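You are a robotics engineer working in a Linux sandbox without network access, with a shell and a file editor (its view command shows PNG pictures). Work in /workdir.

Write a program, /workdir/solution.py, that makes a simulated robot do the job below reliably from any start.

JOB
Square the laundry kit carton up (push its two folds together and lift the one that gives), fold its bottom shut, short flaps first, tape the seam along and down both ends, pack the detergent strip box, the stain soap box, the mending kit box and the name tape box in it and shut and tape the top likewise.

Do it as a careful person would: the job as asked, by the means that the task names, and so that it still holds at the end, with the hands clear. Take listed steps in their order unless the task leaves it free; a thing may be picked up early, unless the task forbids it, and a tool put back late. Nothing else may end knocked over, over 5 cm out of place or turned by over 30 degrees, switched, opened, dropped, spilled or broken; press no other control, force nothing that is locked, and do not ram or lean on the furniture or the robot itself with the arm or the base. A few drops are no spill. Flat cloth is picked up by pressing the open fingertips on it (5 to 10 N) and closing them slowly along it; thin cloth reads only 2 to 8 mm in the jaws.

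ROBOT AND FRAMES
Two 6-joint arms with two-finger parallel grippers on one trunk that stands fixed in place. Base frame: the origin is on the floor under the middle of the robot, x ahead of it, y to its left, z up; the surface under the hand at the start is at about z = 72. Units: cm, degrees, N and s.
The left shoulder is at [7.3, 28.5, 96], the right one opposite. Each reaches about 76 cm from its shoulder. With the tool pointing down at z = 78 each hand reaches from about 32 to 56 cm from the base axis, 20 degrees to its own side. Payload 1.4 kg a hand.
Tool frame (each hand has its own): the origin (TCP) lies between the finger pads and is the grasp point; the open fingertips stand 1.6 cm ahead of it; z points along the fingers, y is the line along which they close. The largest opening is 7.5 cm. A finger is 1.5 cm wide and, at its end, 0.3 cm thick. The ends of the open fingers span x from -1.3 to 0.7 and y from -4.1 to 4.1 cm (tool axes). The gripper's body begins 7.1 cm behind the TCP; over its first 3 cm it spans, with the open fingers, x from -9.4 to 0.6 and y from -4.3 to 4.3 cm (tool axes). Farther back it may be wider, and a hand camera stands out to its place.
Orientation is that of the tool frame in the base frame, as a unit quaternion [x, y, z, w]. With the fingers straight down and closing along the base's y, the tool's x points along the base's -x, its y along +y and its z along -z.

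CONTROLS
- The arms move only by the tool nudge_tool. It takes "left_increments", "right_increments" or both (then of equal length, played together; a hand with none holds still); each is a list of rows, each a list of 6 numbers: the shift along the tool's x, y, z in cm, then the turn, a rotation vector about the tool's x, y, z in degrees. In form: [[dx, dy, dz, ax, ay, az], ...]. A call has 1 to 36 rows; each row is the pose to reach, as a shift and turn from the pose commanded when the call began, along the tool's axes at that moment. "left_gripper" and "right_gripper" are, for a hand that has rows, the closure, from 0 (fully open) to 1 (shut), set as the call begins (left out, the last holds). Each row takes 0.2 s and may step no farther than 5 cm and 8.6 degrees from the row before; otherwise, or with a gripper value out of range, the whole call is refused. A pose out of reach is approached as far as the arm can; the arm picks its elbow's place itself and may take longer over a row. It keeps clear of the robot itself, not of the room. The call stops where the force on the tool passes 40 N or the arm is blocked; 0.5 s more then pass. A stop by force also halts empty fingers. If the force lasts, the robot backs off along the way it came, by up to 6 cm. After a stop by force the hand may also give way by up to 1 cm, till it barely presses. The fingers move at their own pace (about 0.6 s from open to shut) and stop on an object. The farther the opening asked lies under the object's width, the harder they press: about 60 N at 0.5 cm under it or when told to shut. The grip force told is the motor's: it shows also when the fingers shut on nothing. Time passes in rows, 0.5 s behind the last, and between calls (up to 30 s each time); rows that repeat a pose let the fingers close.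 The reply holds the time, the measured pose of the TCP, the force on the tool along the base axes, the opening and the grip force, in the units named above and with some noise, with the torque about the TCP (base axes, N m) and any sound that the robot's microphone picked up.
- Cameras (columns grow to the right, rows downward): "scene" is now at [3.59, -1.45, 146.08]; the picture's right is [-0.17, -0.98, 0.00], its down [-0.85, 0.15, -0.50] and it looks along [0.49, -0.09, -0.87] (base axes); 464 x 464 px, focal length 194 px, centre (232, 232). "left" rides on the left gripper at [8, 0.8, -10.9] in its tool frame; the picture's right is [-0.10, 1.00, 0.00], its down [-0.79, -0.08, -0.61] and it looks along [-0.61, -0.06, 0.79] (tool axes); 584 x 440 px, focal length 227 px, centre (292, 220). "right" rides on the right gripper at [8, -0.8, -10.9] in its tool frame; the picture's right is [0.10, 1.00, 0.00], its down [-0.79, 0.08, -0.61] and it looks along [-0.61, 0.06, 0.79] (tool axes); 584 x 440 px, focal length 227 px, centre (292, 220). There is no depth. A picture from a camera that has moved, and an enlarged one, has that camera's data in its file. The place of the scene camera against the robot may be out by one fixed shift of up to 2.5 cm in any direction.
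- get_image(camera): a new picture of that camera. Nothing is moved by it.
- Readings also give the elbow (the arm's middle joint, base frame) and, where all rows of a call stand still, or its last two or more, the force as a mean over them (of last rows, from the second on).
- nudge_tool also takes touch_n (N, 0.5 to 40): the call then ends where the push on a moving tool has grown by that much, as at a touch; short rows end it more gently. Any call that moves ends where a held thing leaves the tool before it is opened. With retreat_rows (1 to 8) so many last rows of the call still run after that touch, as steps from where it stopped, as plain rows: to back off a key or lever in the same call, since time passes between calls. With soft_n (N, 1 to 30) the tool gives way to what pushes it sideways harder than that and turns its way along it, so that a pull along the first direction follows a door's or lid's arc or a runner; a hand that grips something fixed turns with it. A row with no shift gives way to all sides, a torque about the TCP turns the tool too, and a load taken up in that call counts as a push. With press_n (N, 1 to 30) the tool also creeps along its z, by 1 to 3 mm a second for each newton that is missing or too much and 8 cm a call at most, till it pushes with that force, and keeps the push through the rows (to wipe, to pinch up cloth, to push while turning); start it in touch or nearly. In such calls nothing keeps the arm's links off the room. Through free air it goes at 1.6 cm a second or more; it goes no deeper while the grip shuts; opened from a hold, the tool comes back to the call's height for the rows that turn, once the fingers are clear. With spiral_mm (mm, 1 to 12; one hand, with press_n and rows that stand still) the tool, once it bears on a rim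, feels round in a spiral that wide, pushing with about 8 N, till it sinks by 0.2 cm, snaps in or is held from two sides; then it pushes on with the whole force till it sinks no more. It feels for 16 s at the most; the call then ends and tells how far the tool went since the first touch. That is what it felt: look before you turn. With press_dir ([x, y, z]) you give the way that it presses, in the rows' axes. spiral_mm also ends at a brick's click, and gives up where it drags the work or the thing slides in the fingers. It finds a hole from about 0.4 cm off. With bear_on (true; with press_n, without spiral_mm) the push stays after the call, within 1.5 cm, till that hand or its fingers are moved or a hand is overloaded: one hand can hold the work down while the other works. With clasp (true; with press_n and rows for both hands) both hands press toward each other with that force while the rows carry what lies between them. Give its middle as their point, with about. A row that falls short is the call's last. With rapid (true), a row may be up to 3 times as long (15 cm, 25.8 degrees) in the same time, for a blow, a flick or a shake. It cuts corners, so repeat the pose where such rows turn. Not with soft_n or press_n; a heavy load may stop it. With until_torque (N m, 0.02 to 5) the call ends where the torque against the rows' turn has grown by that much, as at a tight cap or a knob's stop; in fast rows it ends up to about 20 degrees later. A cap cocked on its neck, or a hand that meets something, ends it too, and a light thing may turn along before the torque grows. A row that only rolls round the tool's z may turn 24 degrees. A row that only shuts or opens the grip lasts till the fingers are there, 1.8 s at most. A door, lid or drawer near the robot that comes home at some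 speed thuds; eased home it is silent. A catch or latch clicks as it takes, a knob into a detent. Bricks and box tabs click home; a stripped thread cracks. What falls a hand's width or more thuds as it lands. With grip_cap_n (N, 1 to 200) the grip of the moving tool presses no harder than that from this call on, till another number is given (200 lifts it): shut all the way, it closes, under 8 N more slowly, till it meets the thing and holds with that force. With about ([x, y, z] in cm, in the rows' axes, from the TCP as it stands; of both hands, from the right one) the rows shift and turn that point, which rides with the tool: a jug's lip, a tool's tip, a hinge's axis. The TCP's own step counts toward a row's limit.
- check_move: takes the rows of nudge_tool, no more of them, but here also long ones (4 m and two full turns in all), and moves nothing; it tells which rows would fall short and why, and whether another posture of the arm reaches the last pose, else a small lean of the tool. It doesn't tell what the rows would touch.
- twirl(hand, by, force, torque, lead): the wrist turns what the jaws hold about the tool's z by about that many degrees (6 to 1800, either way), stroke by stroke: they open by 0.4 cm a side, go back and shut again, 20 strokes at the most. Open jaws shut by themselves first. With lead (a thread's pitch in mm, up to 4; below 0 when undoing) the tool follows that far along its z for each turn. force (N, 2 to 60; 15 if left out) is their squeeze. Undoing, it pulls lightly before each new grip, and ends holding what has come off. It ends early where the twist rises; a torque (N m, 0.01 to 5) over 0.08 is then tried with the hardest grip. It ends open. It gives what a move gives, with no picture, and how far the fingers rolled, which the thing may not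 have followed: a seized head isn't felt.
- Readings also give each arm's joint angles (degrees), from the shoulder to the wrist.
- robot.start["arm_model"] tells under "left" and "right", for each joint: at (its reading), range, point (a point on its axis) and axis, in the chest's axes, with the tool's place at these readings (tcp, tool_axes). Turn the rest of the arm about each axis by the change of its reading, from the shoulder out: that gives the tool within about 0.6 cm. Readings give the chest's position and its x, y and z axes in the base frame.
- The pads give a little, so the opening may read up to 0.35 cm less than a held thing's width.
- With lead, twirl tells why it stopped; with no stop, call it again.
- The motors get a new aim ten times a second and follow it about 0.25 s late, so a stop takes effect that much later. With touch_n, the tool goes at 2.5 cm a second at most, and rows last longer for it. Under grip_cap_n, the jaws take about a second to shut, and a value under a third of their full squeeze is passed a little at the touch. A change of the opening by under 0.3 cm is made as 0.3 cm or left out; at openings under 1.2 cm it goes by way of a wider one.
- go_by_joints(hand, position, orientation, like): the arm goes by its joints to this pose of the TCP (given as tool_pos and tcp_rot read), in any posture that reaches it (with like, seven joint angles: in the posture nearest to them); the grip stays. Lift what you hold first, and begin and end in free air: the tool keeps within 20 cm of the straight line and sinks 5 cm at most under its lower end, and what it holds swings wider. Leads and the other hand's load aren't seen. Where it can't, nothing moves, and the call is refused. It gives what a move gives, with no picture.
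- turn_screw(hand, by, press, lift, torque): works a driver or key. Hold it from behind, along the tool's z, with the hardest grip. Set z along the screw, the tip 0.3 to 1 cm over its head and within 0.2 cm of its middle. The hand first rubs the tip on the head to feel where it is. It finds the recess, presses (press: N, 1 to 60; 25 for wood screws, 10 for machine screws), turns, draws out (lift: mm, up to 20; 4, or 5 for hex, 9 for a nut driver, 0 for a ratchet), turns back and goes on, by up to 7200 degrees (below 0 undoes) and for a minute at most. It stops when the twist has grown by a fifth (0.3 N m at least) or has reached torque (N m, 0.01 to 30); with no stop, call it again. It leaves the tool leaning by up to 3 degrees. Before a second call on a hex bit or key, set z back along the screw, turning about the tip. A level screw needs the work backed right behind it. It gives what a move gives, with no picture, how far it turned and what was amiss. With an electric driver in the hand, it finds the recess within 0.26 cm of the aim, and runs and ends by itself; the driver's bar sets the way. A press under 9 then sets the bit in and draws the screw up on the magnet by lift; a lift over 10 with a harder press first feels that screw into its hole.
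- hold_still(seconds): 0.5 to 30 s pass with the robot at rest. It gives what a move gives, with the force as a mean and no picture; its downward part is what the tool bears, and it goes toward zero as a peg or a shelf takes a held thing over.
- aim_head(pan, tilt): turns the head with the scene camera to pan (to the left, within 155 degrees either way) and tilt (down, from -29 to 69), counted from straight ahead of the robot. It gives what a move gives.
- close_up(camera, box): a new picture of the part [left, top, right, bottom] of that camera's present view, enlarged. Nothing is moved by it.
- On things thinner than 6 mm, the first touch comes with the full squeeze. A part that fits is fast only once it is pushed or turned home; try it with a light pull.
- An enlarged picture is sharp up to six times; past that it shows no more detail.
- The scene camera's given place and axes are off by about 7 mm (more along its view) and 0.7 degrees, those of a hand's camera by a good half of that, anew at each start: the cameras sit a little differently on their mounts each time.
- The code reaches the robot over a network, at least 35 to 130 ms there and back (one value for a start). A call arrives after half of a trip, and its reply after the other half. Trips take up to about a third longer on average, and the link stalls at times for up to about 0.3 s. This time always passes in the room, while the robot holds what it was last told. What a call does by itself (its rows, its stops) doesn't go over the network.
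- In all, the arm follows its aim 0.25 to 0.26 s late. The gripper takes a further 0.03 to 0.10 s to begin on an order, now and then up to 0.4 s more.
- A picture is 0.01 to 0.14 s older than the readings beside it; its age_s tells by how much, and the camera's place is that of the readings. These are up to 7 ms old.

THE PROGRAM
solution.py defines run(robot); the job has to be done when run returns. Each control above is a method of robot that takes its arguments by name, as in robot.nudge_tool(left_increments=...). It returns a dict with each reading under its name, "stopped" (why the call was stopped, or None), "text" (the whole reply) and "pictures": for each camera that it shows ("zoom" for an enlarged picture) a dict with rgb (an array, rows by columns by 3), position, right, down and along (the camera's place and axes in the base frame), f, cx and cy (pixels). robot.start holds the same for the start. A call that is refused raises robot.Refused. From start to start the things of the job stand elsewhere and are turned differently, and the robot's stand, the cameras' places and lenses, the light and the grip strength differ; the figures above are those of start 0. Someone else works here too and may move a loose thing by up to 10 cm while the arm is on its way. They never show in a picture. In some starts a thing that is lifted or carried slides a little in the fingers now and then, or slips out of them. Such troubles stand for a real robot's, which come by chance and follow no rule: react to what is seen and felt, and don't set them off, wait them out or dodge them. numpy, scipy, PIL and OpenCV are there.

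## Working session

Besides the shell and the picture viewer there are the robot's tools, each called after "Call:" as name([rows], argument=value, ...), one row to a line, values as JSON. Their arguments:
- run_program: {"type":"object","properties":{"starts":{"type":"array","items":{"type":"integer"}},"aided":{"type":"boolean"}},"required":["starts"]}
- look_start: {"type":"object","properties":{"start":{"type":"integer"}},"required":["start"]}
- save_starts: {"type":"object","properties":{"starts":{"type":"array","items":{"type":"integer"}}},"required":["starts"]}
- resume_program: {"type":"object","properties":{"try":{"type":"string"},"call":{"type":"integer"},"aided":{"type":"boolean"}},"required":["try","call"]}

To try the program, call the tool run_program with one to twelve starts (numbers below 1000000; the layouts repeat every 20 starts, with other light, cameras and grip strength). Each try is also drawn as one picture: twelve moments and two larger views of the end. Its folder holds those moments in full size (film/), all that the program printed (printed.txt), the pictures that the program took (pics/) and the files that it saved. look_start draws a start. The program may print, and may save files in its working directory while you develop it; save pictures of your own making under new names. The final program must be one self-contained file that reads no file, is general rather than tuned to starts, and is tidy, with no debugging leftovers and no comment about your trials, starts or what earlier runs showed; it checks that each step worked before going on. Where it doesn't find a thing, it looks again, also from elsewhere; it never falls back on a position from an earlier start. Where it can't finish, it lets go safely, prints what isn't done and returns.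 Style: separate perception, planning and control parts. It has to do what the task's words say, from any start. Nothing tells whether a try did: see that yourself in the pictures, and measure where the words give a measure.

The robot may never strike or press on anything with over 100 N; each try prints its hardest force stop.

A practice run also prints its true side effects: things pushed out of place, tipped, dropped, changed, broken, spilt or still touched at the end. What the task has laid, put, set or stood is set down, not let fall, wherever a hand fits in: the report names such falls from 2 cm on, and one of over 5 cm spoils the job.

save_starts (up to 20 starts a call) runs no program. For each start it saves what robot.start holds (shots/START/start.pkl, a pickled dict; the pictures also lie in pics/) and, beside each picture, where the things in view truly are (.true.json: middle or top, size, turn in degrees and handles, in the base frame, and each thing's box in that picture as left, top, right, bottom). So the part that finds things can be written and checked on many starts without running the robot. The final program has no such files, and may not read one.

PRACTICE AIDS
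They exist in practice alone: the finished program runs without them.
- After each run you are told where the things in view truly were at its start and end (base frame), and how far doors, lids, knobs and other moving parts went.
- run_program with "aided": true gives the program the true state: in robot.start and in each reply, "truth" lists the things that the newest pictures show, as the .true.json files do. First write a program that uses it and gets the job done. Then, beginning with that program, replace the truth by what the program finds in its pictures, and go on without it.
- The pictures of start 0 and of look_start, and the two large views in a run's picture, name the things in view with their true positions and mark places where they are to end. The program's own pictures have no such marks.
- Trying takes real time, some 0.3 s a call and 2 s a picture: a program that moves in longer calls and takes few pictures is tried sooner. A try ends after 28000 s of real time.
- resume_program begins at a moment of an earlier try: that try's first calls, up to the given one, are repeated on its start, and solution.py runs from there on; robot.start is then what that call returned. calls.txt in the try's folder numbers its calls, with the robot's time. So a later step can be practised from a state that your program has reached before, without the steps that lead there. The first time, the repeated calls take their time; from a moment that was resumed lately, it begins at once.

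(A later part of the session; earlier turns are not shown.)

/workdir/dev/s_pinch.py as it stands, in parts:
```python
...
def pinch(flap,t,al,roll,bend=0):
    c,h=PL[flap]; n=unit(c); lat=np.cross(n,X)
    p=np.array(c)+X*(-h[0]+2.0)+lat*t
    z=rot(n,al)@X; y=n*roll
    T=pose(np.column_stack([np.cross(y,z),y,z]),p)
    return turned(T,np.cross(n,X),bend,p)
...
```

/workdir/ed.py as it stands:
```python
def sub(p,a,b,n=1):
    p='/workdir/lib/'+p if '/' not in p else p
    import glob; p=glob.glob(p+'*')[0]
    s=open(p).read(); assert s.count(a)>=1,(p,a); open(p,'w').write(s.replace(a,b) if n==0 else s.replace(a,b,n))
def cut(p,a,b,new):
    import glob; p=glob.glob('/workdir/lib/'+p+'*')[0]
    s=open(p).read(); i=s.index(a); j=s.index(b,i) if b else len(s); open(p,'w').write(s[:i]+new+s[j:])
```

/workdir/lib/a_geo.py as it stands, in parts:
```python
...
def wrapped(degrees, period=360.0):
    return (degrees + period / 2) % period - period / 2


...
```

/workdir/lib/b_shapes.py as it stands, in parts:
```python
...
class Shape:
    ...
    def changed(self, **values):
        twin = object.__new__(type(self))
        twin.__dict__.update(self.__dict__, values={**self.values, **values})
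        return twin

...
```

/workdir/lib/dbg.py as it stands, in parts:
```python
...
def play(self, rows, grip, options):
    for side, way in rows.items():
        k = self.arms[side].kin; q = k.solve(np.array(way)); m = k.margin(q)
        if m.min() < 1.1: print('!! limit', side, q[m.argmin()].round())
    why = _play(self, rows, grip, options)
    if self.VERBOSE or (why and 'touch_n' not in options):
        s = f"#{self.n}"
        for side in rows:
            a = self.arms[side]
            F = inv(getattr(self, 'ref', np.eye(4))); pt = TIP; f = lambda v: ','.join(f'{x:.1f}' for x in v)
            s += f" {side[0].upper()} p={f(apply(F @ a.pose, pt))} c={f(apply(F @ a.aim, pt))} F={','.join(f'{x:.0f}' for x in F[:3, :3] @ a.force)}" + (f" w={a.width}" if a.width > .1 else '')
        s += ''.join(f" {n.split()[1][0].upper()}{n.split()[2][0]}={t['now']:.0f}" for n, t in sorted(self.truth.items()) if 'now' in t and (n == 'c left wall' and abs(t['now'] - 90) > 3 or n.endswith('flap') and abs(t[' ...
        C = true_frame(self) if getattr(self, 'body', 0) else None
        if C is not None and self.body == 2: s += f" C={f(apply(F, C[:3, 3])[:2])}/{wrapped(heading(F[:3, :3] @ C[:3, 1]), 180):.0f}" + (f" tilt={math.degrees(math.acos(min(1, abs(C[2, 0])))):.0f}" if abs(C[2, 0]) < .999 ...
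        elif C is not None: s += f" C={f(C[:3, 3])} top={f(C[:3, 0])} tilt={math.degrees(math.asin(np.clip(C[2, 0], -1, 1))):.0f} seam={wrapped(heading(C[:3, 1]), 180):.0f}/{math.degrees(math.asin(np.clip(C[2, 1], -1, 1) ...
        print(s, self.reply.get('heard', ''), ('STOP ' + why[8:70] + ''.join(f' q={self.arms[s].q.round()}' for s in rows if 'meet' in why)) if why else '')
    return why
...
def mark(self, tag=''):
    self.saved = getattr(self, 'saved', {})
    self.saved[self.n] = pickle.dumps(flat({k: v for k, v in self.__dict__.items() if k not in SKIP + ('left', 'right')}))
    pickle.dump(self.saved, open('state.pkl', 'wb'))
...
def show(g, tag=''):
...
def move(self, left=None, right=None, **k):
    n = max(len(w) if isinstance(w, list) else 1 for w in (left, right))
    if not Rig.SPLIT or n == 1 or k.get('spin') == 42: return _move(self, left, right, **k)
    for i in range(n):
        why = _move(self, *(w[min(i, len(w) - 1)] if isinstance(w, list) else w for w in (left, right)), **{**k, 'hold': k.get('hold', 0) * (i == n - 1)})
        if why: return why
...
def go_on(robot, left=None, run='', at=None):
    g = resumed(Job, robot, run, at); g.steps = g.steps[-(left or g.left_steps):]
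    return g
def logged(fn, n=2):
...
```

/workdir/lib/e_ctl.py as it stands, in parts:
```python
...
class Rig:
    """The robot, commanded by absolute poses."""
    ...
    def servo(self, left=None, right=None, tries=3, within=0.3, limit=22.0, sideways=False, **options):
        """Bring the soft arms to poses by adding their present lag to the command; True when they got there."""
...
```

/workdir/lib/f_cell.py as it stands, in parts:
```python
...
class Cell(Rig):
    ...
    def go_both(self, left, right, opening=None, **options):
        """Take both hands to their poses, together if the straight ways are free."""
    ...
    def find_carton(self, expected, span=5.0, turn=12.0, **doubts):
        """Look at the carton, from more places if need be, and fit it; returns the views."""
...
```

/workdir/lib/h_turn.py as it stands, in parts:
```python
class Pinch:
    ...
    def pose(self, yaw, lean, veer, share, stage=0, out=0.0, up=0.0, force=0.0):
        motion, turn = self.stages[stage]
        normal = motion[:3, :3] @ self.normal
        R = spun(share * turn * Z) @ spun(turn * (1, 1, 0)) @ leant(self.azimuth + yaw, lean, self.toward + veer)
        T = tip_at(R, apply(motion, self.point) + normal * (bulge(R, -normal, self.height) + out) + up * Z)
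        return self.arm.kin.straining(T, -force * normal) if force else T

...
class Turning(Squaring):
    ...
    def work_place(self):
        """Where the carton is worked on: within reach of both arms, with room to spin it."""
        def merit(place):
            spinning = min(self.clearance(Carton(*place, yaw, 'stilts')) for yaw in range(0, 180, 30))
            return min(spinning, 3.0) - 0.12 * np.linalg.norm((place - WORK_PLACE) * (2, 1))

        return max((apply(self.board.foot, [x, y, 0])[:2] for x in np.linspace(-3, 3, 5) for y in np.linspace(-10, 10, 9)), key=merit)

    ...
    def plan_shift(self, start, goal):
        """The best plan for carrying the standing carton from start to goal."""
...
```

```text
    self.find_flaps(90 if self.fold_shorts(packed) else 0, -12)
    ~~~~~~~~~~~~~~~^^^^^^^^^^^^^^^^^^^^^^^^^^^^^^^^^^^^^^^^^^^^
  File "solution.py", line 1868, in find_flaps
    for part, name in ((4, 'short+'), (6, 'short-')) * (min(carton['long+'], carton['long-']) < 35):
                      ~~~~~~~~~~~~~~~~~~~~~~~~~~~~~~~^~~~~~~~~~~~~~~~~~~~~~~~~~~~~~~~~~~~~~~~~~~~~~
TypeError: can't multiply sequence by non-int of type 'numpy.bool'

start 38: the program crashed; ended at 285 s after 123 calls; force stops 0; side effects: none; picture: runs/108_start38/film.png
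truly, at the start (base frame, cm): laundry kit carton middle [39.0, 2.3, 73.1], turned -91.0 degrees; detergent strip box middle [47.8, 25.2, 74.3], turned 122.0 degrees; laundry kit carton inside top [34.5, 2.4, 80.7], turned -91.0 degrees; stain soap box middle [35.4, 25.0, 74.4], turned 117.0 degrees; mending kit box middle [35.3, 35.9, 74.0], turned 173.0 degrees; name tape box middle [27.8, 27.0, 74.1], turned -94.0 degrees; laundry kit carton front bottom flap middle [30.1, 2.4, 73.1], turned to 0.0 degrees (shut 90.0, open 0.0); laundry kit carton back bottom flap middle [29.9, -12.6, 74.0], turned to 0.0 degrees (shut 90.0, open 0.0); laundry kit carton left bottom flap middle [30.5, 5.9, 73.7], turned to 0.0 degrees (shut 90.0, open 0.0); laundry kit carton left wall middle [39.0, 5.8, 73.7], turned to 2.0 degrees (shut 90.0, open 0.0); laundry kit carton back wall middle [38.7, -12.7, 74.0], turned to 178.0 degrees (shut 90.0, open 0.0); black work board middle [39.8, -6.2, 72.4], turned -91.0 degrees; laundry kit carton front top flap middle [47.8, 2.2, 73.1], turned to 0.0 degrees (shut 90.0, open 0.0); laundry kit carton left top flap middle [47.5, 5.7, 73.7], turned to 0.0 degrees (shut 90.0, open 0.0); laundry kit carton back top flap middle [47.6, -12.8, 74.0], turned to 0.0 degrees (shut 90.0, open 0.0); red tape gun middle [39.7, -39.2, 75.8], turned -1.0 degrees
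truly, at the end (base frame, cm): laundry kit carton middle [37.9, -1.5, 85.5], turned 160.0 degrees; detergent strip box middle [47.8, 25.2, 74.3], turned 122.0 degrees; laundry kit carton inside top [35.2, -8.7, 90.0], turned 160.0 degrees; stain soap box middle [35.4, 25.0, 74.4], turned 117.0 degrees; mending kit box middle [35.3, 35.9, 74.0], turned 173.0 degrees; name tape box middle [27.8, 27.0, 74.1], turned -94.0 degrees; laundry kit carton back bottom flap middle [32.6, -17.3, 94.2], turned to -19.7 degrees (shut 90.0, open 0.0); laundry kit carton back wall middle [33.0, -16.0, 85.5], turned to 88.2 degrees (shut 90.0, open 0.0); laundry kit carton right bottom flap middle [28.6, -6.1, 89.6], turned to 100.0 degrees (shut 90.0, open 0.0); laundry kit carton right wall middle [25.0, -4.9, 85.5], turned to 91.8 degrees (shut 90.0, open 0.0); laundry kit carton left bottom flap middle [42.4, -11.5, 89.5], turned to 101.0 degrees (shut 90.0, open 0.0); laundry kit carton front bottom flap middle [38.4, -0.3, 94.2], turned to -19.2 degrees (shut 90.0, open 0.0); laundry kit carton back top flap middle [33.1, -16.0, 76.7], turned to 1.2 degrees (shut 90.0, open 0.0); laundry kit carton left wall middle [46.0, -12.7, 85.5], turned to 91.8 degrees (shut 90.0, open 0.0); laundry kit carton right top flap middle [25.0, -4.8, 77.1], turned to 0.0 degrees (shut 90.0, open 0.0); laundry kit carton left top flap middle [46.0, -12.7, 77.1], turned to -0.0 degrees (shut 90.0, open 0.0)
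truly, parts that move: laundry kit carton front bottom flap turns from 90 (shut) to 0 (open) degrees: 0 at the start, -38.6 to 1 on the way, -19.2 at the end; laundry kit carton back bottom flap turns from 90 (shut) to 0 (open) degrees: 0 at the start, -39.5 to 1.6 on the way, -19.7 at the end; laundry kit carton left bottom flap turns from 90 (shut) to 0 (open) degrees: 0 at the start, 0 to 165.6 on the way, 101 at the end; laundry kit carton left wall turns from 90 (shut) to 0 (open) degrees: 2 at the start, 2 to 134.5 on the way, 91.8 at the end; laundry kit carton back wall turns from 90 (shut) to 0 (open) degrees: 178 at the start, 45.5 to 178 on the way, 88.2 at the end; laundry kit carton front top flap turns from 90 (shut) to 0 (open) degrees: 0 at the start, -0.5 to 2.3 on the way, -0.3 at the end; laundry kit carton left top flap turns from 90 (shut) to 0 (open) degrees: 0 at the start, 0 to 0 on the way, -0 at the end; laundry kit carton back top flap turns from 90 (shut) to 0 (open) degrees: 0 at the start, -0.5 to 1.2 on the way, 1.2 at the end
  pinch 5.0 5.2 15.7
#123 284s <lambd 35,-9,86/-20 Bb=-20 Fb=-19 Lb=101 Rb=100 | 37,-9/-19 90,0,-12,0,-12 
Traceback (most recent call last):
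  File "solution.py", line 2511, in run
    logged(lambda: Job(robot).work())
    ~~~~~~^^^^^^^^^^^^^^^^^^^^^^^^^^^
  File "solution.py", line 2508, in logged
    try: fn()
         ~~^^
  File "solution.py", line 2511, in <lambda>
    logged(lambda: Job(robot).work())
                   ~~~~~~~~~~~~~~~^^
  File "solution.py", line 2356, in work
    self.persist(self.steps[0][1])
    ~~~~~~~~~~~~^^^^^^^^^^^^^^^^^^
  File "solution.py", line 2494, in persist
    try: return _persist(self, step, *a)
                ~~~~~~~~^^^^^^^^^^^^^^^^
  File "solution.py", line 2283, in persist
    return step(*arguments)
  File "solution.py", line 2272, in <lambda>
    ('fold the bottom shut', lambda: self.fold_shut(False)),
                                     ~~~~~~~~~~~~~~^^^^^^^
  File "solution.py", line 1887, in fold_shut
    self.find_flaps(90 if self.fold_shorts(packed) else 0, -12)
    ~~~~~~~~~~~~~~~^^^^^^^^^^^^^^^^^^^^^^^^^^^^^^^^^^^^^^^^^^^^
  File "solution.py", line 1868, in find_flaps
    for part, name in ((4, 'short+'), (6, 'short-')) * (min(carton['long+'], carton['long-']) < 35):
                      ~~~~~~~~~~~~~~~~~~~~~~~~~~~~~~~^~~~~~~~~~~~~~~~~~~~~~~~~~~~~~~~~~~~~~~~~~~~~~
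TypeError: can't multiply sequence by non-int of type 'numpy.bool'
```

```bash
cd /workdir; for s in 22 23 24 32 33 34 35 37; do echo "== $s"; cut -c1-150 runs/108_start$s/log.txt | tail -32; done; tail -5 runs/108_start22/printed.txt; tail -3 runs/108_start22/calls.txt | cut -c1-300; free -m
```

```text
== 22
  fit name t 0.22 3 2
== 23
  fit carton 0.53 3 
  confirm carton 0.59 0.64 [1.9 5.3] 3
  pinch 5.0 0.8 14.4
  pinch 10.0 1.0 12.4
  pinch 15.0 1.4 10.0
  pinch 19.6 1.9 7.7
  fit carton 0.49 3 
  confirm carton 0.6 0.71 [7.1 5.3] 3
  pinch 5.0 0.7 14.3
  pinch 10.0 1.4 12.4
  pinch 14.6 1.2 10.3
  pinch 19.4 0.7 7.9
  fit carton 0.44 3 
  confirm carton 0.57 0.71 [7.3 0. ] 3
the carton has been moved; trying again
  fit carton 0.53 3 
  confirm carton 0.63 0.71 [2.4 3. ] 3
  pinch 5.0 1.0 14.6
  pinch 10.0 1.4 12.6
  pinch 14.6 2.2 10.6
  pinch 18.4 0.9 8.9
  fit carton 0.43 3 
  confirm carton 0.61 0.59 [1.4 5.3] 3
  pinch 5.0 1.4 14.7
  pinch 9.6 1.2 12.7
  pinch 14.4 1.2 10.6
  pinch 19.2 0.4 8.4
  fit carton 0.4 3 
  fit carton 0.41 6 
  fit carton 0.41 9 
#309 640s <lambd Bb=-16 Lw=52 | 37,-8/-26 93,0,0,0,0 
Stopped: the carton is not seen as it should be. Not done: fold the bottom shut; tape the bottom; turn the carton over; pack the four boxes; fold the 
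== 24
#24 63s begin | 39,-19/-88 2,0,0,0,0 
#58 154s square 40,-11,81/89 Lw=92 | 40,-11/89 92,0,0,0,0 
  stand right 0.7 [  3.  50.  -1.  44. -80.] 1.1
#75 203s stand 38,-9,86/14 Bb=-11 | 37,-9/13 87,0,0,0,0 
  pinch 5.0 3.6 15.6
  pinch 7.4 6.9 15.4
  confirm carton 0.71 0.66 [1.9 2.3] 3
  pinch 5.0 2.7 15.1
  pinch 8.3 4.5 14.8
  confirm carton 0.7 0.63 [ 3.6 19. ] 3
  confirm carton 0.63 0.81 [2.4 8.3] 3
the carton has been moved; trying again
#153 347s <lambd 38,-10,86/-23 Bb=-21 Fb=-20 Lb=38 Lw=83 Rb=37 | 38,-10/-20 87,0,-12,0,-12 
== 32
  fit stain  0.53 3 2
#25 63s begin | 34,-16/-90 2,0,0,0,0 
#83 215s square 41,-10,81/84 Lw=91 | 39,-10/83 91,0,0,0,0 
  stand right 1.9 [  3.  50.  -1.  44. -80.] 0.7
#99 255s stand 38,-11,86/15 Bb=-11 Lw=85 | 37,-10/17 94,0,0,0,0 
  pinch 5.0 4.0 15.8
  pinch 7.0 5.7 15.7
  confirm carton 0.64 0.66 [1.8 2.3] 3
  pinch 5.0 0.8 15.2
  pinch 10.0 1.9 13.9
  pinch 14.1 1.4 12.0
  pinch 18.8 1.3 10.0
  fit carton 0.45 3 
  confirm carton 0.57 0.76 [0.8 2.3] 3
  pinch 5.0 0.2 15.3
  pinch 10.0 1.0 13.6
  pinch 15.0 0.6 12.0
  pinch 20.0 1.1 10.2
  confirm carton 0.61 0.62 [0.7 3. ] 3
  confirm carton 0.41 0.81 [ 3.5 12.3] 3
the carton has been moved; trying again
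#203 442s <lambd 40,-15,86/-27 Bb=-18 Fb=-19 Lb=100 Lw=92 Rb=99 | 39,-15/-27 94,0,-12,0,-12 
== 33
  confirm carton 0.66 0.67 [0.5 0. ] 3
  pinch 5.0 1.1 14.8
  pinch 9.9 1.5 12.6
  pinch 14.4 1.6 10.6
  pinch 18.8 1.3 8.8
  confirm carton 0.7 0.7 [0.5 0. ] 3
  pinch 5.0 1.4 14.7
  pinch 9.6 1.5 12.8
  pinch 14.1 1.0 10.7
  pinch 19.1 1.6 8.5
  confirm carton 0.67 0.67 [0.9 2.3] 3
  pinch 5.0 1.0 14.5
  pinch 10.0 1.0 12.4
  pinch 15.0 0.9 10.2
  pinch 20.0 1.7 8.0
  fit carton 0.52 3 
  confirm carton 0.59 0.66 [3.4 3. ] 3
  pinch 5.0 1.1 14.6
  pinch 9.9 1.3 12.5
  pinch 14.6 1.0 10.6
  pinch 19.6 1.6 8.4
  fit carton 0.52 3 
  confirm carton 0.62 0.67 [1. 6.] 3
  pinch 5.0 0.3 14.4
  pinch 10.0 0.6 12.5
  pinch 15.0 1.4 10.4
  pinch 19.6 0.9 8.7
  fit carton 0.31 3 
  fit carton 0.33 6 
  fit carton 0.31 9 
#201 436s <lambd Bb=-16 Lw=57 | 37,-10/-26 92,0,0,0,0 
Stopped: the carton is not seen as it should be. Not done: fold the bottom shut; tape the bottom; turn the carton over; pack the four boxes; fold the 
== 34
#23 46s begin | 39,-5/89 2,0,0,0,0 
#55 159s square 40,-2,81/83 Lw=92 | 39,-3/82 92,0,0,0,0 
  stand right 1.4 [ -3.  50.  -1.  44. -80.] 2.2
#73 205s stand 38,-5,86/13 Bb=-12 Lw=89 | 37,-6/12 92,0,0,0,0 
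  pinch 5.0 7.7 15.7
  confirm carton 0.75 0.73 [0.6 0. ] 3
#121 292s <lambd 37,-8,86/-20 Bb=-19 Fb=-19 Lb=35 Lw=81 Rb=36 | 36,-8/-20 92,0,-12,0,-12 
== 35
  fit stain  0.51 3 2
#23 57s begin | 34,-13/-89 2,0,0,0,0 
#58 202s square 40,-8,81/84 Lw=92 | 39,-7/85 92,0,0,0,0 
  stand right 2.5 [  3.  50.  -1.  44. -72.] 0.4
#74 244s stand 38,-9,86/20 Bb=-13 Lw=86 | 38,-8/22 94,0,0,0,0 
  pinch 5.0 4.8 15.6
  fit carton 0.44 3 
  fit carton 0.49 6 
  fit carton 0.45 9 
#97 282s <lambd 37,-10,86/-21 Lw=70 | 36,-9/-26 94,0,0,0,0 
Stopped: the carton is not seen as it should be. Not done: fold the bottom shut; tape the bottom; turn the carton over; pack the four boxes; fold the 
== 37
  fit name t 0.34 3 2
#25 60s begin | 33,-3/-90 2,0,0,0,0 
#58 148s square 40,-2,81/87 Lw=92 | 39,-3/86 92,0,0,0,0 
  stand right 2.1 [ -0.  50.  -1.  44. -72.] 0.5
#76 190s stand 38,-6,86/19 Bb=-12 Lw=85 | 37,-6/20 95,0,0,0,0 
  pinch 5.0 6.1 15.8
  confirm carton 0.73 0.75 [1.5 0. ] 3
#125 270s <lambd 37,-9,86/-18 Bb=-19 Fb=-19 Lb=43 Rb=43 | 36,-10/-16 95,0,-12,0,-12 
24 56.6 s get_image
25 62.6 s nudge_tool
26 70.6 s get_image
               total        used        free      shared  buff/cache   available
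Mem:            3984         387        3353          13         478        3596
Swap:              0           0           0
```

```bash
cd /workdir; cat tr.py; for s in 23 33 24 34 37 35 32; do echo "== $s"; python3 tr.py 108_start$s 68 135 f 2>&1 | cut -c1-150 | head -14; done
```

```text
import pickle,glob,sys
exec(open('/workdir/dry.py').read())
src=open('/workdir/lib/dbg.py').read(); exec(src[src.index('def true_frame'):src.index('def show')])
run,a,b=sys.argv[1],int(sys.argv[2]),int(sys.argv[3]); last=None
for f in sorted(glob.glob(f'/workdir/runs/{run}*/v*s.pkl'),key=lambda f:int(f.split('/v')[-1][:-5])):
    n=int(f.split('/v')[-1][:-5])
    if a<=n<=b:
        d=pickle.load(open(f,'rb'))
        class G: truth=d['truth']
        C=true_frame(G); c=d['carton']
        if C is None: continue
        fl=' '.join(f"{k.split()[1][0].upper()}{k.split()[2][0]}{t['now']:.0f}" for k,t in sorted(G.truth.items()) if k.endswith('flap') and ('top' in k)==(C[2,0]>.5)) if len(sys.argv)>4 else ''
        s=f"{C[0,3]:.1f},{C[1,3]:.1f},{C[2,3]:.0f}/{wrapped(heading(C[:3,1]),180):.0f} {fl} | {c[1][:3]} "+','.join(f'{c[0][k]:.0f}' for k in ('x','y'))+f"/{wrapped(c[0]['yaw'],180):.0f} "+(','.join(f'{c[0][k]:.0f}' for k in ('spread',)+Carton.UPPER) if fl else '')
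        if s!=last: print(n,s)
        last=s
== 23
71 36.4,-6.4,86/21 Bb-12 Fb0 Lb-0 Rb-0 | sti 37,-8/18 90,0,0,0,0
76 36.5,-6.4,86/21 Bb-12 Fb0 Lb-0 Rb-0 | sti 37,-6/22 93,0,0,0,0
87 35.1,-8.8,86/-16 Bb-12 Fb1 Lb-0 Rb-0 | sti 37,-8/-26 93,0,0,0,0
92 35.1,-8.8,86/-16 Bb-12 Fb1 Lb-0 Rb-0 | sti 34,-8/-11 93,0,0,0,0
== 33
70 36.6,-8.2,86/13 Bb-12 Fb0 Lb-0 Rb0 | sti 37,-10/10 90,0,0,0,0
74 36.6,-8.2,86/13 Bb-12 Fb0 Lb-0 Rb0 | sti 37,-9/14 92,0,0,0,0
84 36.0,-11.2,86/-16 Bb-12 Fb1 Lb-0 Rb0 | sti 37,-10/-26 92,0,0,0,0
88 36.1,-11.1,86/-17 Bb-12 Fb1 Lb-0 Rb0 | sti 38,-12/-11 92,0,0,0,0
== 24
73 37.7,-8.9,86/14 Bb-11 Fb0 Lb-0 Rb-0 | sti 37,-10/10 90,0,0,0,0
78 37.7,-8.9,86/14 Bb-11 Fb0 Lb-0 Rb-0 | sti 37,-9/13 87,0,0,0,0
90 36.8,-10.5,86/-13 Bb-11 Fb0 Lb-0 Rb-0 | sti 37,-10/-26 87,0,0,0,0
95 36.8,-10.5,86/-13 Bb-11 Fb0 Lb-0 Rb-0 | sti 35,-10/-11 87,0,0,0,0
107 38.2,-10.2,86/-20 Bb-11 Fb0 Lb-0 Rb-0 | sti 37,-10/-26 87,0,0,0,0
111 38.2,-10.2,86/-20 Bb-11 Fb0 Lb-0 Rb-0 | sti 35,-9/-13 87,0,0,0,0
123 38.6,-10.0,86/-20 Bb-21 Fb-20 Lb-0 Rb-0 | sti 35,-9/-13 87,0,-12,0,-12
131 38.6,-10.0,86/-20 Bb-21 Fb-20 Lb-0 Rb-0 | sti 38,-9/-21 87,0,-12,0,-12
== 34
71 38.0,-5.3,86/13 Bb-12 Fb0 Lb-0 Rb-0 | sti 37,-8/10 90,0,0,0,0
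76 38.0,-5.3,86/13 Bb-12 Fb0 Lb-0 Rb-0 | sti 37,-6/12 92,0,0,0,0
87 37.4,-7.8,86/-19 Bb-12 Fb0 Lb-0 Rb-0 | sti 37,-8/-26 92,0,0,0,0
92 37.3,-7.8,86/-19 Bb-12 Fb0 Lb-0 Rb-0 | sti 36,-8/-20 92,0,0,0,0
105 37.4,-7.8,86/-19 Bb-19 Fb-19 Lb-0 Rb-0 | sti 36,-8/-20 92,0,-12,0,-12
119 36.9,-7.8,86/-20 Bb-19 Fb-19 Lb35 Rb36 | sti 36,-8/-20 92,0,-12,0,-12
== 37
74 38.1,-6.0,86/19 Bb-12 Fb0 Lb0 Rb-0 | sti 37,-8/18 90,0,0,0,0
79 38.2,-5.9,86/19 Bb-12 Fb0 Lb0 Rb-0 | sti 37,-6/20 95,0,0,0,0
105 37.5,-9.4,86/-19 Bb-19 Fb-19 Lb0 Rb-0 | sti 36,-10/-16 95,0,-12,0,-12
123 37.3,-9.4,86/-18 Bb-19 Fb-19 Lb43 Rb43 | sti 36,-10/-16 95,0,-12,0,-12
== 35
73 38.3,-9.3,86/20 Bb-13 Fb0 Lb-0 Rb0 | sti 36,-9/18 90,0,0,0,0
77 38.3,-9.2,86/19 Bb-13 Fb0 Lb-0 Rb0 | sti 38,-8/22 94,0,0,0,0
91 36.7,-9.6,86/-21 Bb-12 Fb1 Lb-0 Rb0 | sti 36,-9/-26 94,0,0,0,0
== 32
81 40.5,-9.8,81/84 Bb0 Lb0 Rb-0 | lyi 40,-9/-89 90,0,0,0,0
86 40.5,-9.8,81/84 Bb0 Fb1 Lb0 Rb-0 | lyi 39,-10/83 91,0,0,0,0
98 38.2,-11.1,86/15 Bb-11 Fb1 Lb0 Rb-0 | sti 36,-12/10 90,0,0,0,0
102 38.3,-11.1,86/14 Bb-11 Fb1 Lb0 Rb-0 | sti 37,-10/17 94,0,0,0,0
119 38.3,-13.5,86/-20 Bb-10 Fb1 Lb0 Rb-0 | sti 35,-12/-12 94,0,0,0,0
```

```bash
cd /workdir; for s in 23 33; do echo "== $s"; cut -c1-150 runs/108_start$s/log.txt | head -16; done; ls -la runs/108_start22 | head -20; tail -c 600 runs/108_start22/printed.txt; for s in 21 22 23 25 26 27; do echo == $s; grep -n "stand\|<lambd" runs/105_start$s/log.txt | head -3; done
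```

```text
== 23
  fit stain  0.49 3 2
  fit stain  0.5 3 2
#25 89s begin | 39,-15/88 2,0,0,0,0 
#57 172s square 39,-7,81/87 Lw=92 | 40,-7/86 92,0,0,0,0 
  stand right 2.5 [  3.  50.  -1.  44. -72.] 0.9
#73 214s stand 36,-6,86/21 Bb=-12 Lw=86 | 37,-6/22 93,0,0,0,0 
  pinch 5.0 3.5 15.1
  pinch 7.5 5.3 15.0
  confirm carton 0.71 0.73 [0.4 0. ] 3
  pinch 5.0 0.7 14.7
  pinch 10.0 2.4 13.0
  pinch 13.6 1.1 11.5
  pinch 18.5 1.2 9.6
  confirm carton 0.59 0.63 [2.4 8.3] 3
  pinch 5.0 1.3 14.8
  pinch 9.7 0.9 12.5
== 33
#23 60s begin | 34,-16/87 2,0,0,0,0 
#56 148s square 39,-9,81/84 Lw=92 | 39,-9/83 91,0,0,0,0 
  stand right 1.8 [  3.  50.  -1.  44. -80.] 1.9
#72 191s stand 37,-8,86/13 Bb=-12 Lw=88 | 37,-9/14 92,0,0,0,0 
  pinch 5.0 4.1 15.5
  confirm carton 0.7 0.7 [2.9 3. ] 3
  pinch 5.0 2.0 14.8
  pinch 9.0 2.4 13.5
  pinch 12.6 1.7 11.5
  pinch 16.9 1.5 9.6
  fit carton 0.53 3 
  confirm carton 0.66 0.67 [0.5 0. ] 3
  pinch 5.0 1.1 14.8
  pinch 9.9 1.5 12.6
  pinch 14.4 1.6 10.6
  pinch 18.8 1.3 8.8
total 7556
drwxr-xr-x   4 agent agent    4096 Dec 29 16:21 .
drwxr-xr-x 147 agent agent    4096 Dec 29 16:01 ..
-rw-r--r--   1 agent agent     519 Jan  1  1970 calls.txt
drwxr-xr-x   2 agent agent    4096 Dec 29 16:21 film
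-rw-r--r--   1 agent agent 1246819 Jan  1  1970 film.png
-rw-r--r--   1 agent agent      22 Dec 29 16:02 log.txt
drwxr-xr-x   2 agent agent    4096 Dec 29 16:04 pics
-rw-r--r--   1 agent agent       0 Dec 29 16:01 printed.txt
-rw-r--r--   1 agent agent  137605 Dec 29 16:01 solution.py
-rw-r--r--   1 agent agent   32941 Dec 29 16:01 v000l.pkl
-rw-r--r--   1 agent agent  336829 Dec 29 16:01 v000l.png
-rw-r--r--   1 agent agent   32942 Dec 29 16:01 v000r.pkl
-rw-r--r--   1 agent agent  366430 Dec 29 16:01 v000r.png
-rw-r--r--   1 agent agent   27657 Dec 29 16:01 v000s.pkl
-rw-r--r--   1 agent agent  328519 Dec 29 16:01 v000s.png
-rw-r--r--   1 agent agent   36321 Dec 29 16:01 v002r.pkl
-rw-r--r--   1 agent agent  381978 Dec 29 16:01 v002r.png
-rw-r--r--   1 agent agent   36236 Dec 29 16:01 v004r.pkl
-rw-r--r--   1 agent agent  390936 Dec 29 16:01 v004r.png
== 21
3:  stand right 0.8 [  3.  50.  -1.  44. -80.] -0.1
4:#73 186s stand 33,-10,86/14 Bb=-12 | 34,-9/15 91,0,0,0,0 
5:#144 344s <lambd 33,-9,86/-20 Bb=54 Fb=54 Lb=100 Rb=100 | 33,-8/-19 90,90,52,90,51 
== 22
3:  stand right 1.1 [ -0.  50.  -1.  44. -80.] 2.4
4:#76 189s stand 36,-6,86/12 Bb=-12 | 37,-7/11 89,0,0,0,0 
6:#190 389s <lambd 36,-7,86/-17 Bb=54 Fb=54 Lb=101 Rb=100 | 36,-7/-18 90,90,52,90,53 
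== 23
3:  stand right 1.0 [ -0.  50.  -1.  37. -80.] 2.5
4:#72 163s stand 36,-7,86/12 Bb=-9 | 36,-7/11 90,0,0,0,0 
13:#281 621s <lambd 34,-6,86/-26 Bb=54 Fb=54 Lb=99 Lw=87 Rb=97 | 35,-6/-26 90,90,54,90,54 
== 25
3:  stand right 0.1 [ -0.  50.  -1.  44. -80.] 2.7
7:#76 180s stand 37,-8,86/13 Bb=-12 Lw=96 | 37,-7/13 88,0,0,0,0 
9:#145 333s <lambd 37,-9,86/-14 Bb=54 Fb=53 Lb=100 Lw=92 Rb=99 | 38,-8/-14 90,90,52,90,53 
== 26
3:  stand right 1.4 [ -0.  35.  -1.  37. -72.] 0.5
4:#75 179s stand 37,-13,86/16 Bb=-13 Lw=85 | 37,-12/18 94,0,0,0,0 
9:#266 586s <lambd 37,-16,86/-27 Bb=54 Fb=54 Lb=99 Rb=96 | 37,-15/-25 90,90,53,90,53 
== 27
3:  stand right 1.3 [  3.  50.  -1.  37. -80.] 2.2
4:#73 184s stand 35,-8,86/12 Bb=-10 | 36,-8/12 89,0,0,0,0 
5:#144 346s <lambd 36,-8,86/-14 Bb=53 Fb=54 Lb=97 Rb=99 | 37,-9/-14 90,90,53,90,53 
```

```bash
cd /workdir; cat > e1.py <<'EOF'
from ed import *
sub('i_', '''            for part, name in ((4, 'short+'), (6, 'short-')) * (min(carton['long+'], carton['long-']) < 35):
''','''            for part, name in ((4, 'short+'), (6, 'short-')) if min(carton['long+'], carton['long-']) < 35 else ():
''')
EOF
python3 e1.py; cat > lib/x3.py <<'EOF'
def run(robot):
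    g=go_on(robot,7,'108')
    def work():
        Rig.VERBOSE=Rig.SPLIT=True; g.body=2
        place=g.work_place(); start=g.carton
        step=start.changed(x=place[0],y=place[1],yaw=start['yaw']+wrapped(-26-start['yaw'],180))
        left,pinches,choices=g.plan_shift(start,step); print(left,choices)
        def poses(*where): return [pinch.pose(*choice, *where) for pinch, choice in zip(pinches, choices)]
        def say(): print('   Lw',g.truth['c left wall']['now'] if 'c left wall' in g.truth else None)
        g.go_both(*poses(0, 3, 5), 0.0); g.move(*poses(0, 2.5), speed=10); g.servo(*poses(0, 0.8), tries=1, speed=6); say()
        g.move(*poses(0,0,0,4),speed=4,hold=3); say()
        for k in range(1,7): g.move(*poses(k,0,0,4),speed=6,spin=22,hold=2); say()
        g.move(*poses(6,1.5),speed=4); say(); g.move(*poses(6,3,5),speed=12); say()
        g.find_carton(step,5,20,spread=6); g.show(); g.mark()
    logged(work, 1)
EOF
./mkj x3; sed -n 1,60p lib/d_room.py | head -90
```

```text
# ======================================================================================
# Planning: free space and routes
# ======================================================================================

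class Block:
    """An obstacle: a box with a pose and half sizes."""

    def __init__(self, T, half):
        self.T, self.back, self.half = T, inv(T), np.asarray(half, float)

    def distance(self, balls):
        d = np.abs(apply(self.back, balls[..., :3])) - self.half
        outside = np.sqrt((np.maximum(d, 0) ** 2).sum(-1))
        return (outside + np.minimum(d.max(-1), 0) - balls[..., 3]).min(-1)


class Cluster:
    """An obstacle made of balls."""

    def __init__(self, balls):
        self.balls = balls

    def distance(self, balls):
        p, q = balls[..., :3], self.balls[:, :3]
        d = np.sqrt(np.maximum((p * p).sum(-1)[..., None] + (q * q).sum(-1) - 2 * p @ q.T, 0))
        return ((d - self.balls[:, 3]).min(-1) - balls[..., 3]).min(-1)


def apart(a, b):
    """The least distance between two sets of balls, posture by posture."""
    d = np.linalg.norm(a[..., :, None, :3] - b[..., None, :, :3], axis=-1)
    return (d - a[..., :, None, 3] - b[..., None, :, 3]).min((-1, -2))


PLATFORM = Block(pose(p=[3.25, 0, 86.9]), [12.5, 42.0, 3.0])
MAST = Block(pose(p=[0, 0, 120]), [4, 4, 31])


def fences(board, margin=0.0):
    """The arms stay over the board: clear of the walls off its ends and of what stands behind it."""
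    slope = pose(rot(Y, 17), [19.5, 0, 0]) @ pose(p=[20, 0, 10])
    return [Block(board @ pose(p=[0, 106, 30]), [150, 50 + margin, 100]), Block(board @ pose(p=[0, -106, 30]), [150, 50 + margin, 100]),
            Block(board @ slope, [20, 34, 18])]


def room(kin, q, opening=0.0, avoid=(), touch=(), load=None):
    """For postures, the least of: cm to any obstacle, and fifths of the degrees to a joint limit or to the wrist's dead point.

    The fingers' ends and the load may meet the board and what is named in `touch`."""
    balls = kin.balls(q, opening, load)
    bulk = balls[..., FINGER_ENDS:balls.shape[-2] - (0 if load is None else len(load)), :]
    limits = np.minimum(kin.margin(q), 70 - np.abs(np.nan_to_num(q)[..., 4] - kin.STRAIGHT[4]))
    least = np.minimum(limits / 5, (bulk[..., 2] - bulk[..., 3]).min(-1) - BOARD_Z + 1)
    least = np.minimum(least, Cluster(np.array([[*kin.base, z, 6.0] for z in (92, 96)])).distance(balls[..., :HAND_BALLS + 4, :]))
    for obstacle in (PLATFORM, MAST, *avoid):
        least = np.minimum(least, obstacle.distance(balls))
    for obstacle in touch:
        least = np.minimum(least, obstacle.distance(bulk) + 1)
```

Call:
resume_program(try="108_start23", call=73, aided=true)

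```text
start 23: the program ran to its end; ended at 240 s after 17 calls; force stops 0; side effects: none; picture: runs/109_start23/film.png
truly, at the start (base frame, cm): laundry kit carton middle [38.3, -7.0, 73.1], turned -90.0 degrees; detergent strip box middle [53.9, 16.2, 74.3], turned 46.0 degrees; laundry kit carton inside top [33.8, -6.9, 80.7], turned -90.0 degrees; stain soap box middle [42.5, 17.5, 74.4], turned -93.0 degrees; mending kit box middle [34.5, 15.6, 74.0], turned -87.0 degrees; name tape box middle [32.4, 25.0, 74.1], turned -21.0 degrees; laundry kit carton back wall middle [38.2, -22.0, 74.0], turned to 178.0 degrees (shut 90.0, open 0.0); black work board middle [39.2, -15.5, 72.4], turned -90.0 degrees; laundry kit carton back bottom flap middle [29.3, -21.9, 74.0], turned to 0.0 degrees (shut 90.0, open 0.0); laundry kit carton left wall middle [38.3, -3.5, 73.7], turned to 2.0 degrees (shut 90.0, open 0.0); laundry kit carton front bottom flap middle [29.4, -6.9, 73.1], turned to 0.0 degrees (shut 90.0, open 0.0); laundry kit carton back top flap middle [47.1, -22.0, 74.0], turned to 0.0 degrees (shut 90.0, open 0.0); laundry kit carton left bottom flap middle [29.8, -3.4, 73.7], turned to 0.0 degrees (shut 90.0, open 0.0); laundry kit carton front top flap middle [47.2, -7.0, 73.1], turned to 0.0 degrees (shut 90.0, open 0.0); laundry kit carton left top flap middle [46.8, -3.5, 73.7], turned to 0.0 degrees (shut 90.0, open 0.0); carton leaflet middle [70.5, -18.1, 85.3], turned -97.0 degrees
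truly, at the end (base frame, cm): laundry kit carton middle [39.2, -2.7, 85.5], turned 168.0 degrees; detergent strip box middle [53.9, 16.2, 74.3], turned 46.0 degrees; laundry kit carton inside top [37.6, -10.2, 90.0], turned 168.0 degrees; stain soap box middle [42.5, 17.5, 74.4], turned -93.0 degrees; mending kit box middle [34.5, 15.6, 74.0], turned -87.0 degrees; name tape box middle [32.4, 25.0, 74.1], turned -21.0 degrees; laundry kit carton back bottom flap middle [31.2, -16.7, 94.3], turned to -12.0 degrees (shut 90.0, open 0.0); laundry kit carton front bottom flap middle [39.2, -2.8, 94.4], turned to 1.4 degrees (shut 90.0, open 0.0); laundry kit carton right bottom flap middle [24.4, -7.0, 94.0], turned to -0.0 degrees (shut 90.0, open 0.0); laundry kit carton back wall middle [31.4, -15.9, 85.5], turned to 109.4 degrees (shut 90.0, open 0.0); laundry kit carton right wall middle [24.4, -7.0, 85.5], turned to 70.6 degrees (shut 90.0, open 0.0); laundry kit carton left bottom flap middle [46.2, -11.7, 94.0], turned to -0.0 degrees (shut 90.0, open 0.0); laundry kit carton front top flap middle [39.2, -2.8, 76.7], turned to 1.5 degrees (shut 90.0, open 0.0); laundry kit carton left wall middle [46.2, -11.7, 85.5], turned to 70.6 degrees (shut 90.0, open 0.0); laundry kit carton back top flap middle [31.4, -15.9, 76.7], turned to 0.8 degrees (shut 90.0, open 0.0); laundry kit carton right top flap middle [24.4, -7.0, 77.1], turned to 0.0 degrees (shut 90.0, open 0.0)
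truly, parts that move: laundry kit carton back wall turns from 90 (shut) to 0 (open) degrees: 178 at the start, 45 to 178 on the way, 109.4 at the end; laundry kit carton back bottom flap turns from 90 (shut) to 0 (open) degrees: 0 at the start, -35.3 to 0 on the way, -12 at the end; laundry kit carton left wall turns from 90 (shut) to 0 (open) degrees: 2 at the start, 2 to 135 on the way, 70.6 at the end; laundry kit carton front bottom flap turns from 90 (shut) to 0 (open) degrees: 0 at the start, 0 to 2.8 on the way, 1.4 at the end; laundry kit carton back top flap turns from 90 (shut) to 0 (open) degrees: 0 at the start, 0 to 0.8 on the way, 0.8 at the end; laundry kit carton left bottom flap turns from 90 (shut) to 0 (open) degrees: 0 at the start, 0 to 0 on the way, -0 at the end; laundry kit carton front top flap turns from 90 (shut) to 0 (open) degrees: 0 at the start, -0.1 to 4.3 on the way, 1.5 at the end; laundry kit carton left top flap turns from 90 (shut) to 0 (open) degrees: 0 at the start, 0 to 0.1 on the way, 0.1 at the end
resumed 108_start23 73 0.0
#90 240s  35,-9,86/-19 Lw=71 | 34,-9/-13 96,0,0,0,0
```

Call:
resume_program(try="108_start34", call=73, aided=true)

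```text
start 34: the program ran to its end; ended at 238 s after 18 calls; force stops 0; side effects: none; picture: runs/110_start34/film.png
truly, at the start (base frame, cm): laundry kit carton middle [40.0, 3.5, 73.1], turned -90.0 degrees; detergent strip box middle [60.0, 23.8, 74.1], turned 161.0 degrees; laundry kit carton inside top [35.5, 3.5, 80.7], turned -90.0 degrees; stain soap box middle [31.5, 37.8, 74.4], turned -4.0 degrees; mending kit box middle [46.0, 35.6, 74.0], turned 179.0 degrees; name tape box middle [28.5, 28.0, 74.1], turned -93.0 degrees; laundry kit carton front bottom flap middle [31.1, 3.5, 73.1], turned to 0.0 degrees (shut 90.0, open 0.0); laundry kit carton left bottom flap middle [31.5, 7.0, 73.7], turned to 0.0 degrees (shut 90.0, open 0.0); laundry kit carton back bottom flap middle [31.1, -11.5, 74.0], turned to 0.0 degrees (shut 90.0, open 0.0); laundry kit carton left wall middle [40.0, 7.0, 73.7], turned to 2.0 degrees (shut 90.0, open 0.0); black work board middle [41.0, -5.0, 72.4], turned -90.0 degrees; laundry kit carton back wall middle [40.0, -11.5, 74.0], turned to 178.0 degrees (shut 90.0, open 0.0); laundry kit carton left top flap middle [48.5, 7.0, 73.7], turned to 0.0 degrees (shut 90.0, open 0.0); laundry kit carton front top flap middle [48.9, 3.5, 73.1], turned to 0.0 degrees (shut 90.0, open 0.0); laundry kit carton back top flap middle [48.9, -11.5, 74.0], turned to 0.0 degrees (shut 90.0, open 0.0); red tape gun middle [41.4, -38.0, 75.8], turned 0.0 degrees
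truly, at the end (base frame, cm): laundry kit carton middle [40.7, -0.8, 85.5], turned 164.0 degrees; detergent strip box middle [60.1, 23.8, 74.1], turned 161.0 degrees; laundry kit carton inside top [38.5, -8.2, 90.0], turned 164.0 degrees; stain soap box middle [31.5, 37.8, 74.4], turned -4.0 degrees; mending kit box middle [46.0, 35.6, 74.0], turned 179.0 degrees; name tape box middle [28.5, 28.0, 74.1], turned -93.0 degrees; laundry kit carton back bottom flap middle [33.6, -15.4, 94.4], turned to -11.8 degrees (shut 90.0, open 0.0); laundry kit carton right bottom flap middle [26.5, -4.6, 94.0], turned to -0.0 degrees (shut 90.0, open 0.0); laundry kit carton back wall middle [33.9, -14.6, 85.5], turned to 100.4 degrees (shut 90.0, open 0.0); laundry kit carton front bottom flap middle [40.6, -0.9, 94.4], turned to 0.5 degrees (shut 90.0, open 0.0); laundry kit carton right wall middle [26.5, -4.6, 85.5], turned to 79.6 degrees (shut 90.0, open 0.0); laundry kit carton left bottom flap middle [48.0, -10.9, 94.0], turned to -0.0 degrees (shut 90.0, open 0.0); laundry kit carton left wall middle [48.0, -10.9, 85.5], turned to 79.6 degrees (shut 90.0, open 0.0); laundry kit carton back top flap middle [33.9, -14.5, 76.7], turned to 1.5 degrees (shut 90.0, open 0.0); laundry kit carton right top flap middle [26.5, -4.6, 77.1], turned to 0.0 degrees (shut 90.0, open 0.0); laundry kit carton front top flap middle [40.6, -0.9, 76.7], turned to 0.7 degrees (shut 90.0, open 0.0)
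truly, parts that move: laundry kit carton front bottom flap turns from 90 (shut) to 0 (open) degrees: 0 at the start, 0 to 0.5 on the way, 0.5 at the end; laundry kit carton left bottom flap turns from 90 (shut) to 0 (open) degrees: 0 at the start, 0 to 0 on the way, -0 at the end; laundry kit carton back bottom flap turns from 90 (shut) to 0 (open) degrees: 0 at the start, -34.7 to 0 on the way, -11.8 at the end; laundry kit carton left wall turns from 90 (shut) to 0 (open) degrees: 2 at the start, 2 to 134.7 on the way, 79.6 at the end; laundry kit carton back wall turns from 90 (shut) to 0 (open) degrees: 178 at the start, 45.3 to 178 on the way, 100.4 at the end; laundry kit carton left top flap turns from 90 (shut) to 0 (open) degrees: 0 at the start, 0 to 0 on the way, -0 at the end; laundry kit carton front top flap turns from 90 (shut) to 0 (open) degrees: 0 at the start, 0 to 4.4 on the way, 0.7 at the end; laundry kit carton back top flap turns from 90 (shut) to 0 (open) degrees: 0 at the start, 0 to 1.8 on the way, 1.5 at the end
resumed 108_start34 73 0.3
#91 238s  37,-8,86/-20 Lw=80 | 36,-8/-17 100,0,0,0,0
```

```bash
cd /workdir; cut -c1-170 runs/109_start23/log.txt; cut -c1-170 runs/110_start34/log.txt
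```

```text
  pair 4.0 ((30, 38, 30, 0.6), (0, 38, -30, 0.6))
4.0 [(30, 38, 30, 0.6), (0, 38, -30, 0.6)]
#74 R p=41.1,-17.0,92.7 c=41.2,-16.9,92.7 F=-2,0,-0 Bb=-12 Lw=86 C=36.4,-6.4/21  
#75 L p=32.2,3.9,92.6 c=32.9,4.1,92.7 F=0,0,1 Lw=86 C=36.5,-6.4/21  
#76 L p=32.4,3.4,87.6 c=33.0,3.6,87.7 F=-0,0,-0 R p=41.1,-16.4,87.8 c=41.0,-16.4,87.7 F=-0,0,0 Lw=86 C=36.5,-6.4/21  
#77 L p=33.7,1.9,87.7 c=34.4,2.2,87.8 F=-1,1,-0 R p=40.3,-14.8,87.6 c=40.3,-14.8,87.6 F=1,-1,-0 Lw=86 C=36.3,-6.0/21  
   Lw 86.1
#78 L p=33.7,0.5,88.1 c=34.6,0.2,88.7 F=-2,3,-0 R p=39.6,-13.5,87.9 c=39.4,-13.2,88.0 F=1,-3,-0 Bb=-6 Lw=84 C=36.2,-6.1/23 tilt=3  
   Lw 83.6
#79 L p=33.8,0.5,88.5 c=34.7,0.2,89.3 F=-2,3,-1 R p=39.5,-13.5,88.4 c=39.3,-13.3,88.7 F=1,-3,-0 Lw=83 C=36.3,-6.1/22 tilt=3  
   Lw 83.2
#80 L p=35.1,0.7,88.5 c=35.9,0.3,89.2 F=-2,2,-1 R p=38.0,-14.3,88.6 c=38.0,-14.0,88.8 F=2,-2,-0 Lw=80 C=36.2,-6.6/14 tilt=5  
   Lw 80.1
#81 L p=36.6,0.4,88.4 c=37.3,0.0,89.1 F=0,2,-0 R p=36.5,-14.8,88.6 c=36.6,-14.5,88.9 F=1,-2,0 Lw=77 C=36.3,-7.0/4 tilt=5  
   Lw 77.3
#82 L p=38.1,-0.1,88.3 c=38.6,-0.5,88.9 F=-1,3,-1 R p=35.0,-15.2,88.7 c=35.2,-14.8,89.0 F=1,-2,0 Lw=76 C=36.2,-7.6/-6 tilt=6  
   Lw 75.5
#83 L p=39.4,-1.0,88.3 c=39.7,-1.3,88.8 F=-1,3,-1 R p=33.6,-15.1,88.8 c=33.9,-14.8,89.1 F=-0,-2,1 Lw=73 C=36.1,-8.1/-16 tilt=7  
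   Lw 72.9
#84 L p=39.5,-1.1,87.7 c=39.8,-1.4,88.1 F=-1,3,2 R p=33.4,-15.1,88.2 c=33.8,-14.8,88.4 F=-1,-3,0 Lw=71 C=36.0,-8.1/-16 tilt=6  
   Lw 70.8
#85 L p=40.6,0.5,87.4 c=41.2,0.9,87.7 F=0,-0,-1 R p=32.6,-17.0,87.7 c=32.5,-17.0,87.7 F=1,1,-1 Bb=-11 Lw=71 C=35.9,-8.6/-16 tilt=4  
   Lw 70.8
#86 L p=41.3,1.9,92.2 c=41.9,2.2,92.7 F=0,-0,-1 R p=31.7,-18.4,92.5 c=31.8,-18.3,92.7 F=0,-1,-0 Lw=71 C=35.8,-9.3/-16  
   Lw 70.8
#87 L p=35.2,9.1,97.3 c=35.7,9.2,97.6 F=-0,0,1 w=7.48 R p=28.0,-17.6,102.8 c=28.1,-17.8,102.8 F=0,-0,-0 w=7.5 Lw=71 C=35.3,-9.4/-19  
  fit carton 0.64 3 
#90 240s  35,-9,86/-19 Lw=71 | 34,-9/-13 96,0,0,0,0 
  pair 4.0 ((30, 38, 30, 0.6), (-30, 38, 0, 0.6))
4.0 [(30, 38, 30, 0.6), (-30, 38, 0, 0.6)]
#74 R p=39.5,-16.9,92.7 c=39.5,-16.8,92.7 F=-2,0,0 Bb=-12 C=38.0,-5.3/13  
#75 L p=34.7,4.6,92.9 c=34.9,5.0,92.7 F=0,0,0 C=38.0,-5.3/13  
#76 L p=34.8,4.1,88.1 c=35.0,4.6,87.7 F=-0,-0,1 R p=39.5,-16.4,87.6 c=39.4,-16.3,87.7 F=-1,-0,0 C=38.0,-5.3/13  
#77 L p=35.2,2.9,87.5 c=35.5,3.4,87.3 F=-1,1,-0 R p=39.0,-14.7,87.5 c=39.0,-14.6,87.8 F=-1,-0,-0 C=38.0,-5.3/13  
   Lw 88.7
#78 L p=35.5,1.6,88.0 c=35.9,1.1,88.5 F=-2,7,2 R p=38.7,-13.8,87.7 c=38.6,-13.1,88.2 F=1,-5,1 C=38.1,-5.7/13  
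   Lw 88.4
#79 L p=35.6,1.7,88.4 c=35.9,1.1,89.2 F=-1,3,-1 R p=38.6,-13.9,88.2 c=38.5,-13.2,88.9 F=0,-4,-2 C=38.0,-5.7/12  
   Lw 88.4
#80 L p=36.5,1.3,88.6 c=36.8,0.7,89.1 F=-1,3,-1 R p=37.2,-14.5,88.2 c=37.3,-13.7,88.9 F=1,-4,-0 C=37.8,-6.1/3  
   Lw 88.4
#81 L p=37.7,0.8,88.6 c=37.7,0.2,89.0 F=-0,5,-1 R p=35.7,-14.9,88.1 c=36.0,-14.3,88.9 F=1,-4,-2 Lw=86 C=37.7,-6.6/-5  
   Lw 85.9
#82 L p=38.8,0.1,88.5 c=38.6,-0.5,88.9 F=-1,4,-1 R p=34.3,-15.1,88.2 c=34.7,-14.6,88.9 F=-0,-3,-0 Lw=83 C=37.5,-7.1/-12  
   Lw 82.8
#83 L p=39.8,-0.9,88.6 c=39.4,-1.3,88.8 F=0,3,-1 R p=33.0,-15.2,88.5 c=33.6,-14.7,88.9 F=0,-3,-1 Lw=80 C=37.3,-7.7/-20  
   Lw 79.7
#84 L p=39.8,-1.0,87.9 c=39.5,-1.4,88.1 F=1,2,1 R p=32.9,-15.2,87.9 c=33.5,-14.7,88.2 F=-1,-2,0 Lw=79 C=37.3,-7.7/-20  
   Lw 79.4
#85 L p=40.8,0.4,87.8 c=40.9,0.8,87.7 F=0,-0,1 R p=32.3,-16.7,87.7 c=32.3,-16.6,87.7 F=0,1,0 Lw=79 C=37.3,-7.8/-20  
   Lw 79.3
#86 L p=41.4,1.7,92.7 c=41.5,2.2,92.7 F=0,-0,-1 R p=31.5,-18.2,92.4 c=31.7,-18.0,92.7 F=-0,-1,-1 Lw=79 C=37.4,-7.7/-20  
   Lw 79.3
#87 L p=18.7,12.9,107.2 c=18.7,13.1,107.1 F=0,0,1 w=7.5 Lw=80 C=37.3,-7.6/-19  
#88 R p=25.6,-14.9,106.6 c=25.6,-15.2,106.7 F=0,-1,-1 w=7.5 Lw=80 C=37.3,-7.7/-20  
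  fit carton 0.85 3 
#91 238s  37,-8,86/-20 Lw=80 | 36,-8/-17 100,0,0,0,0 
```

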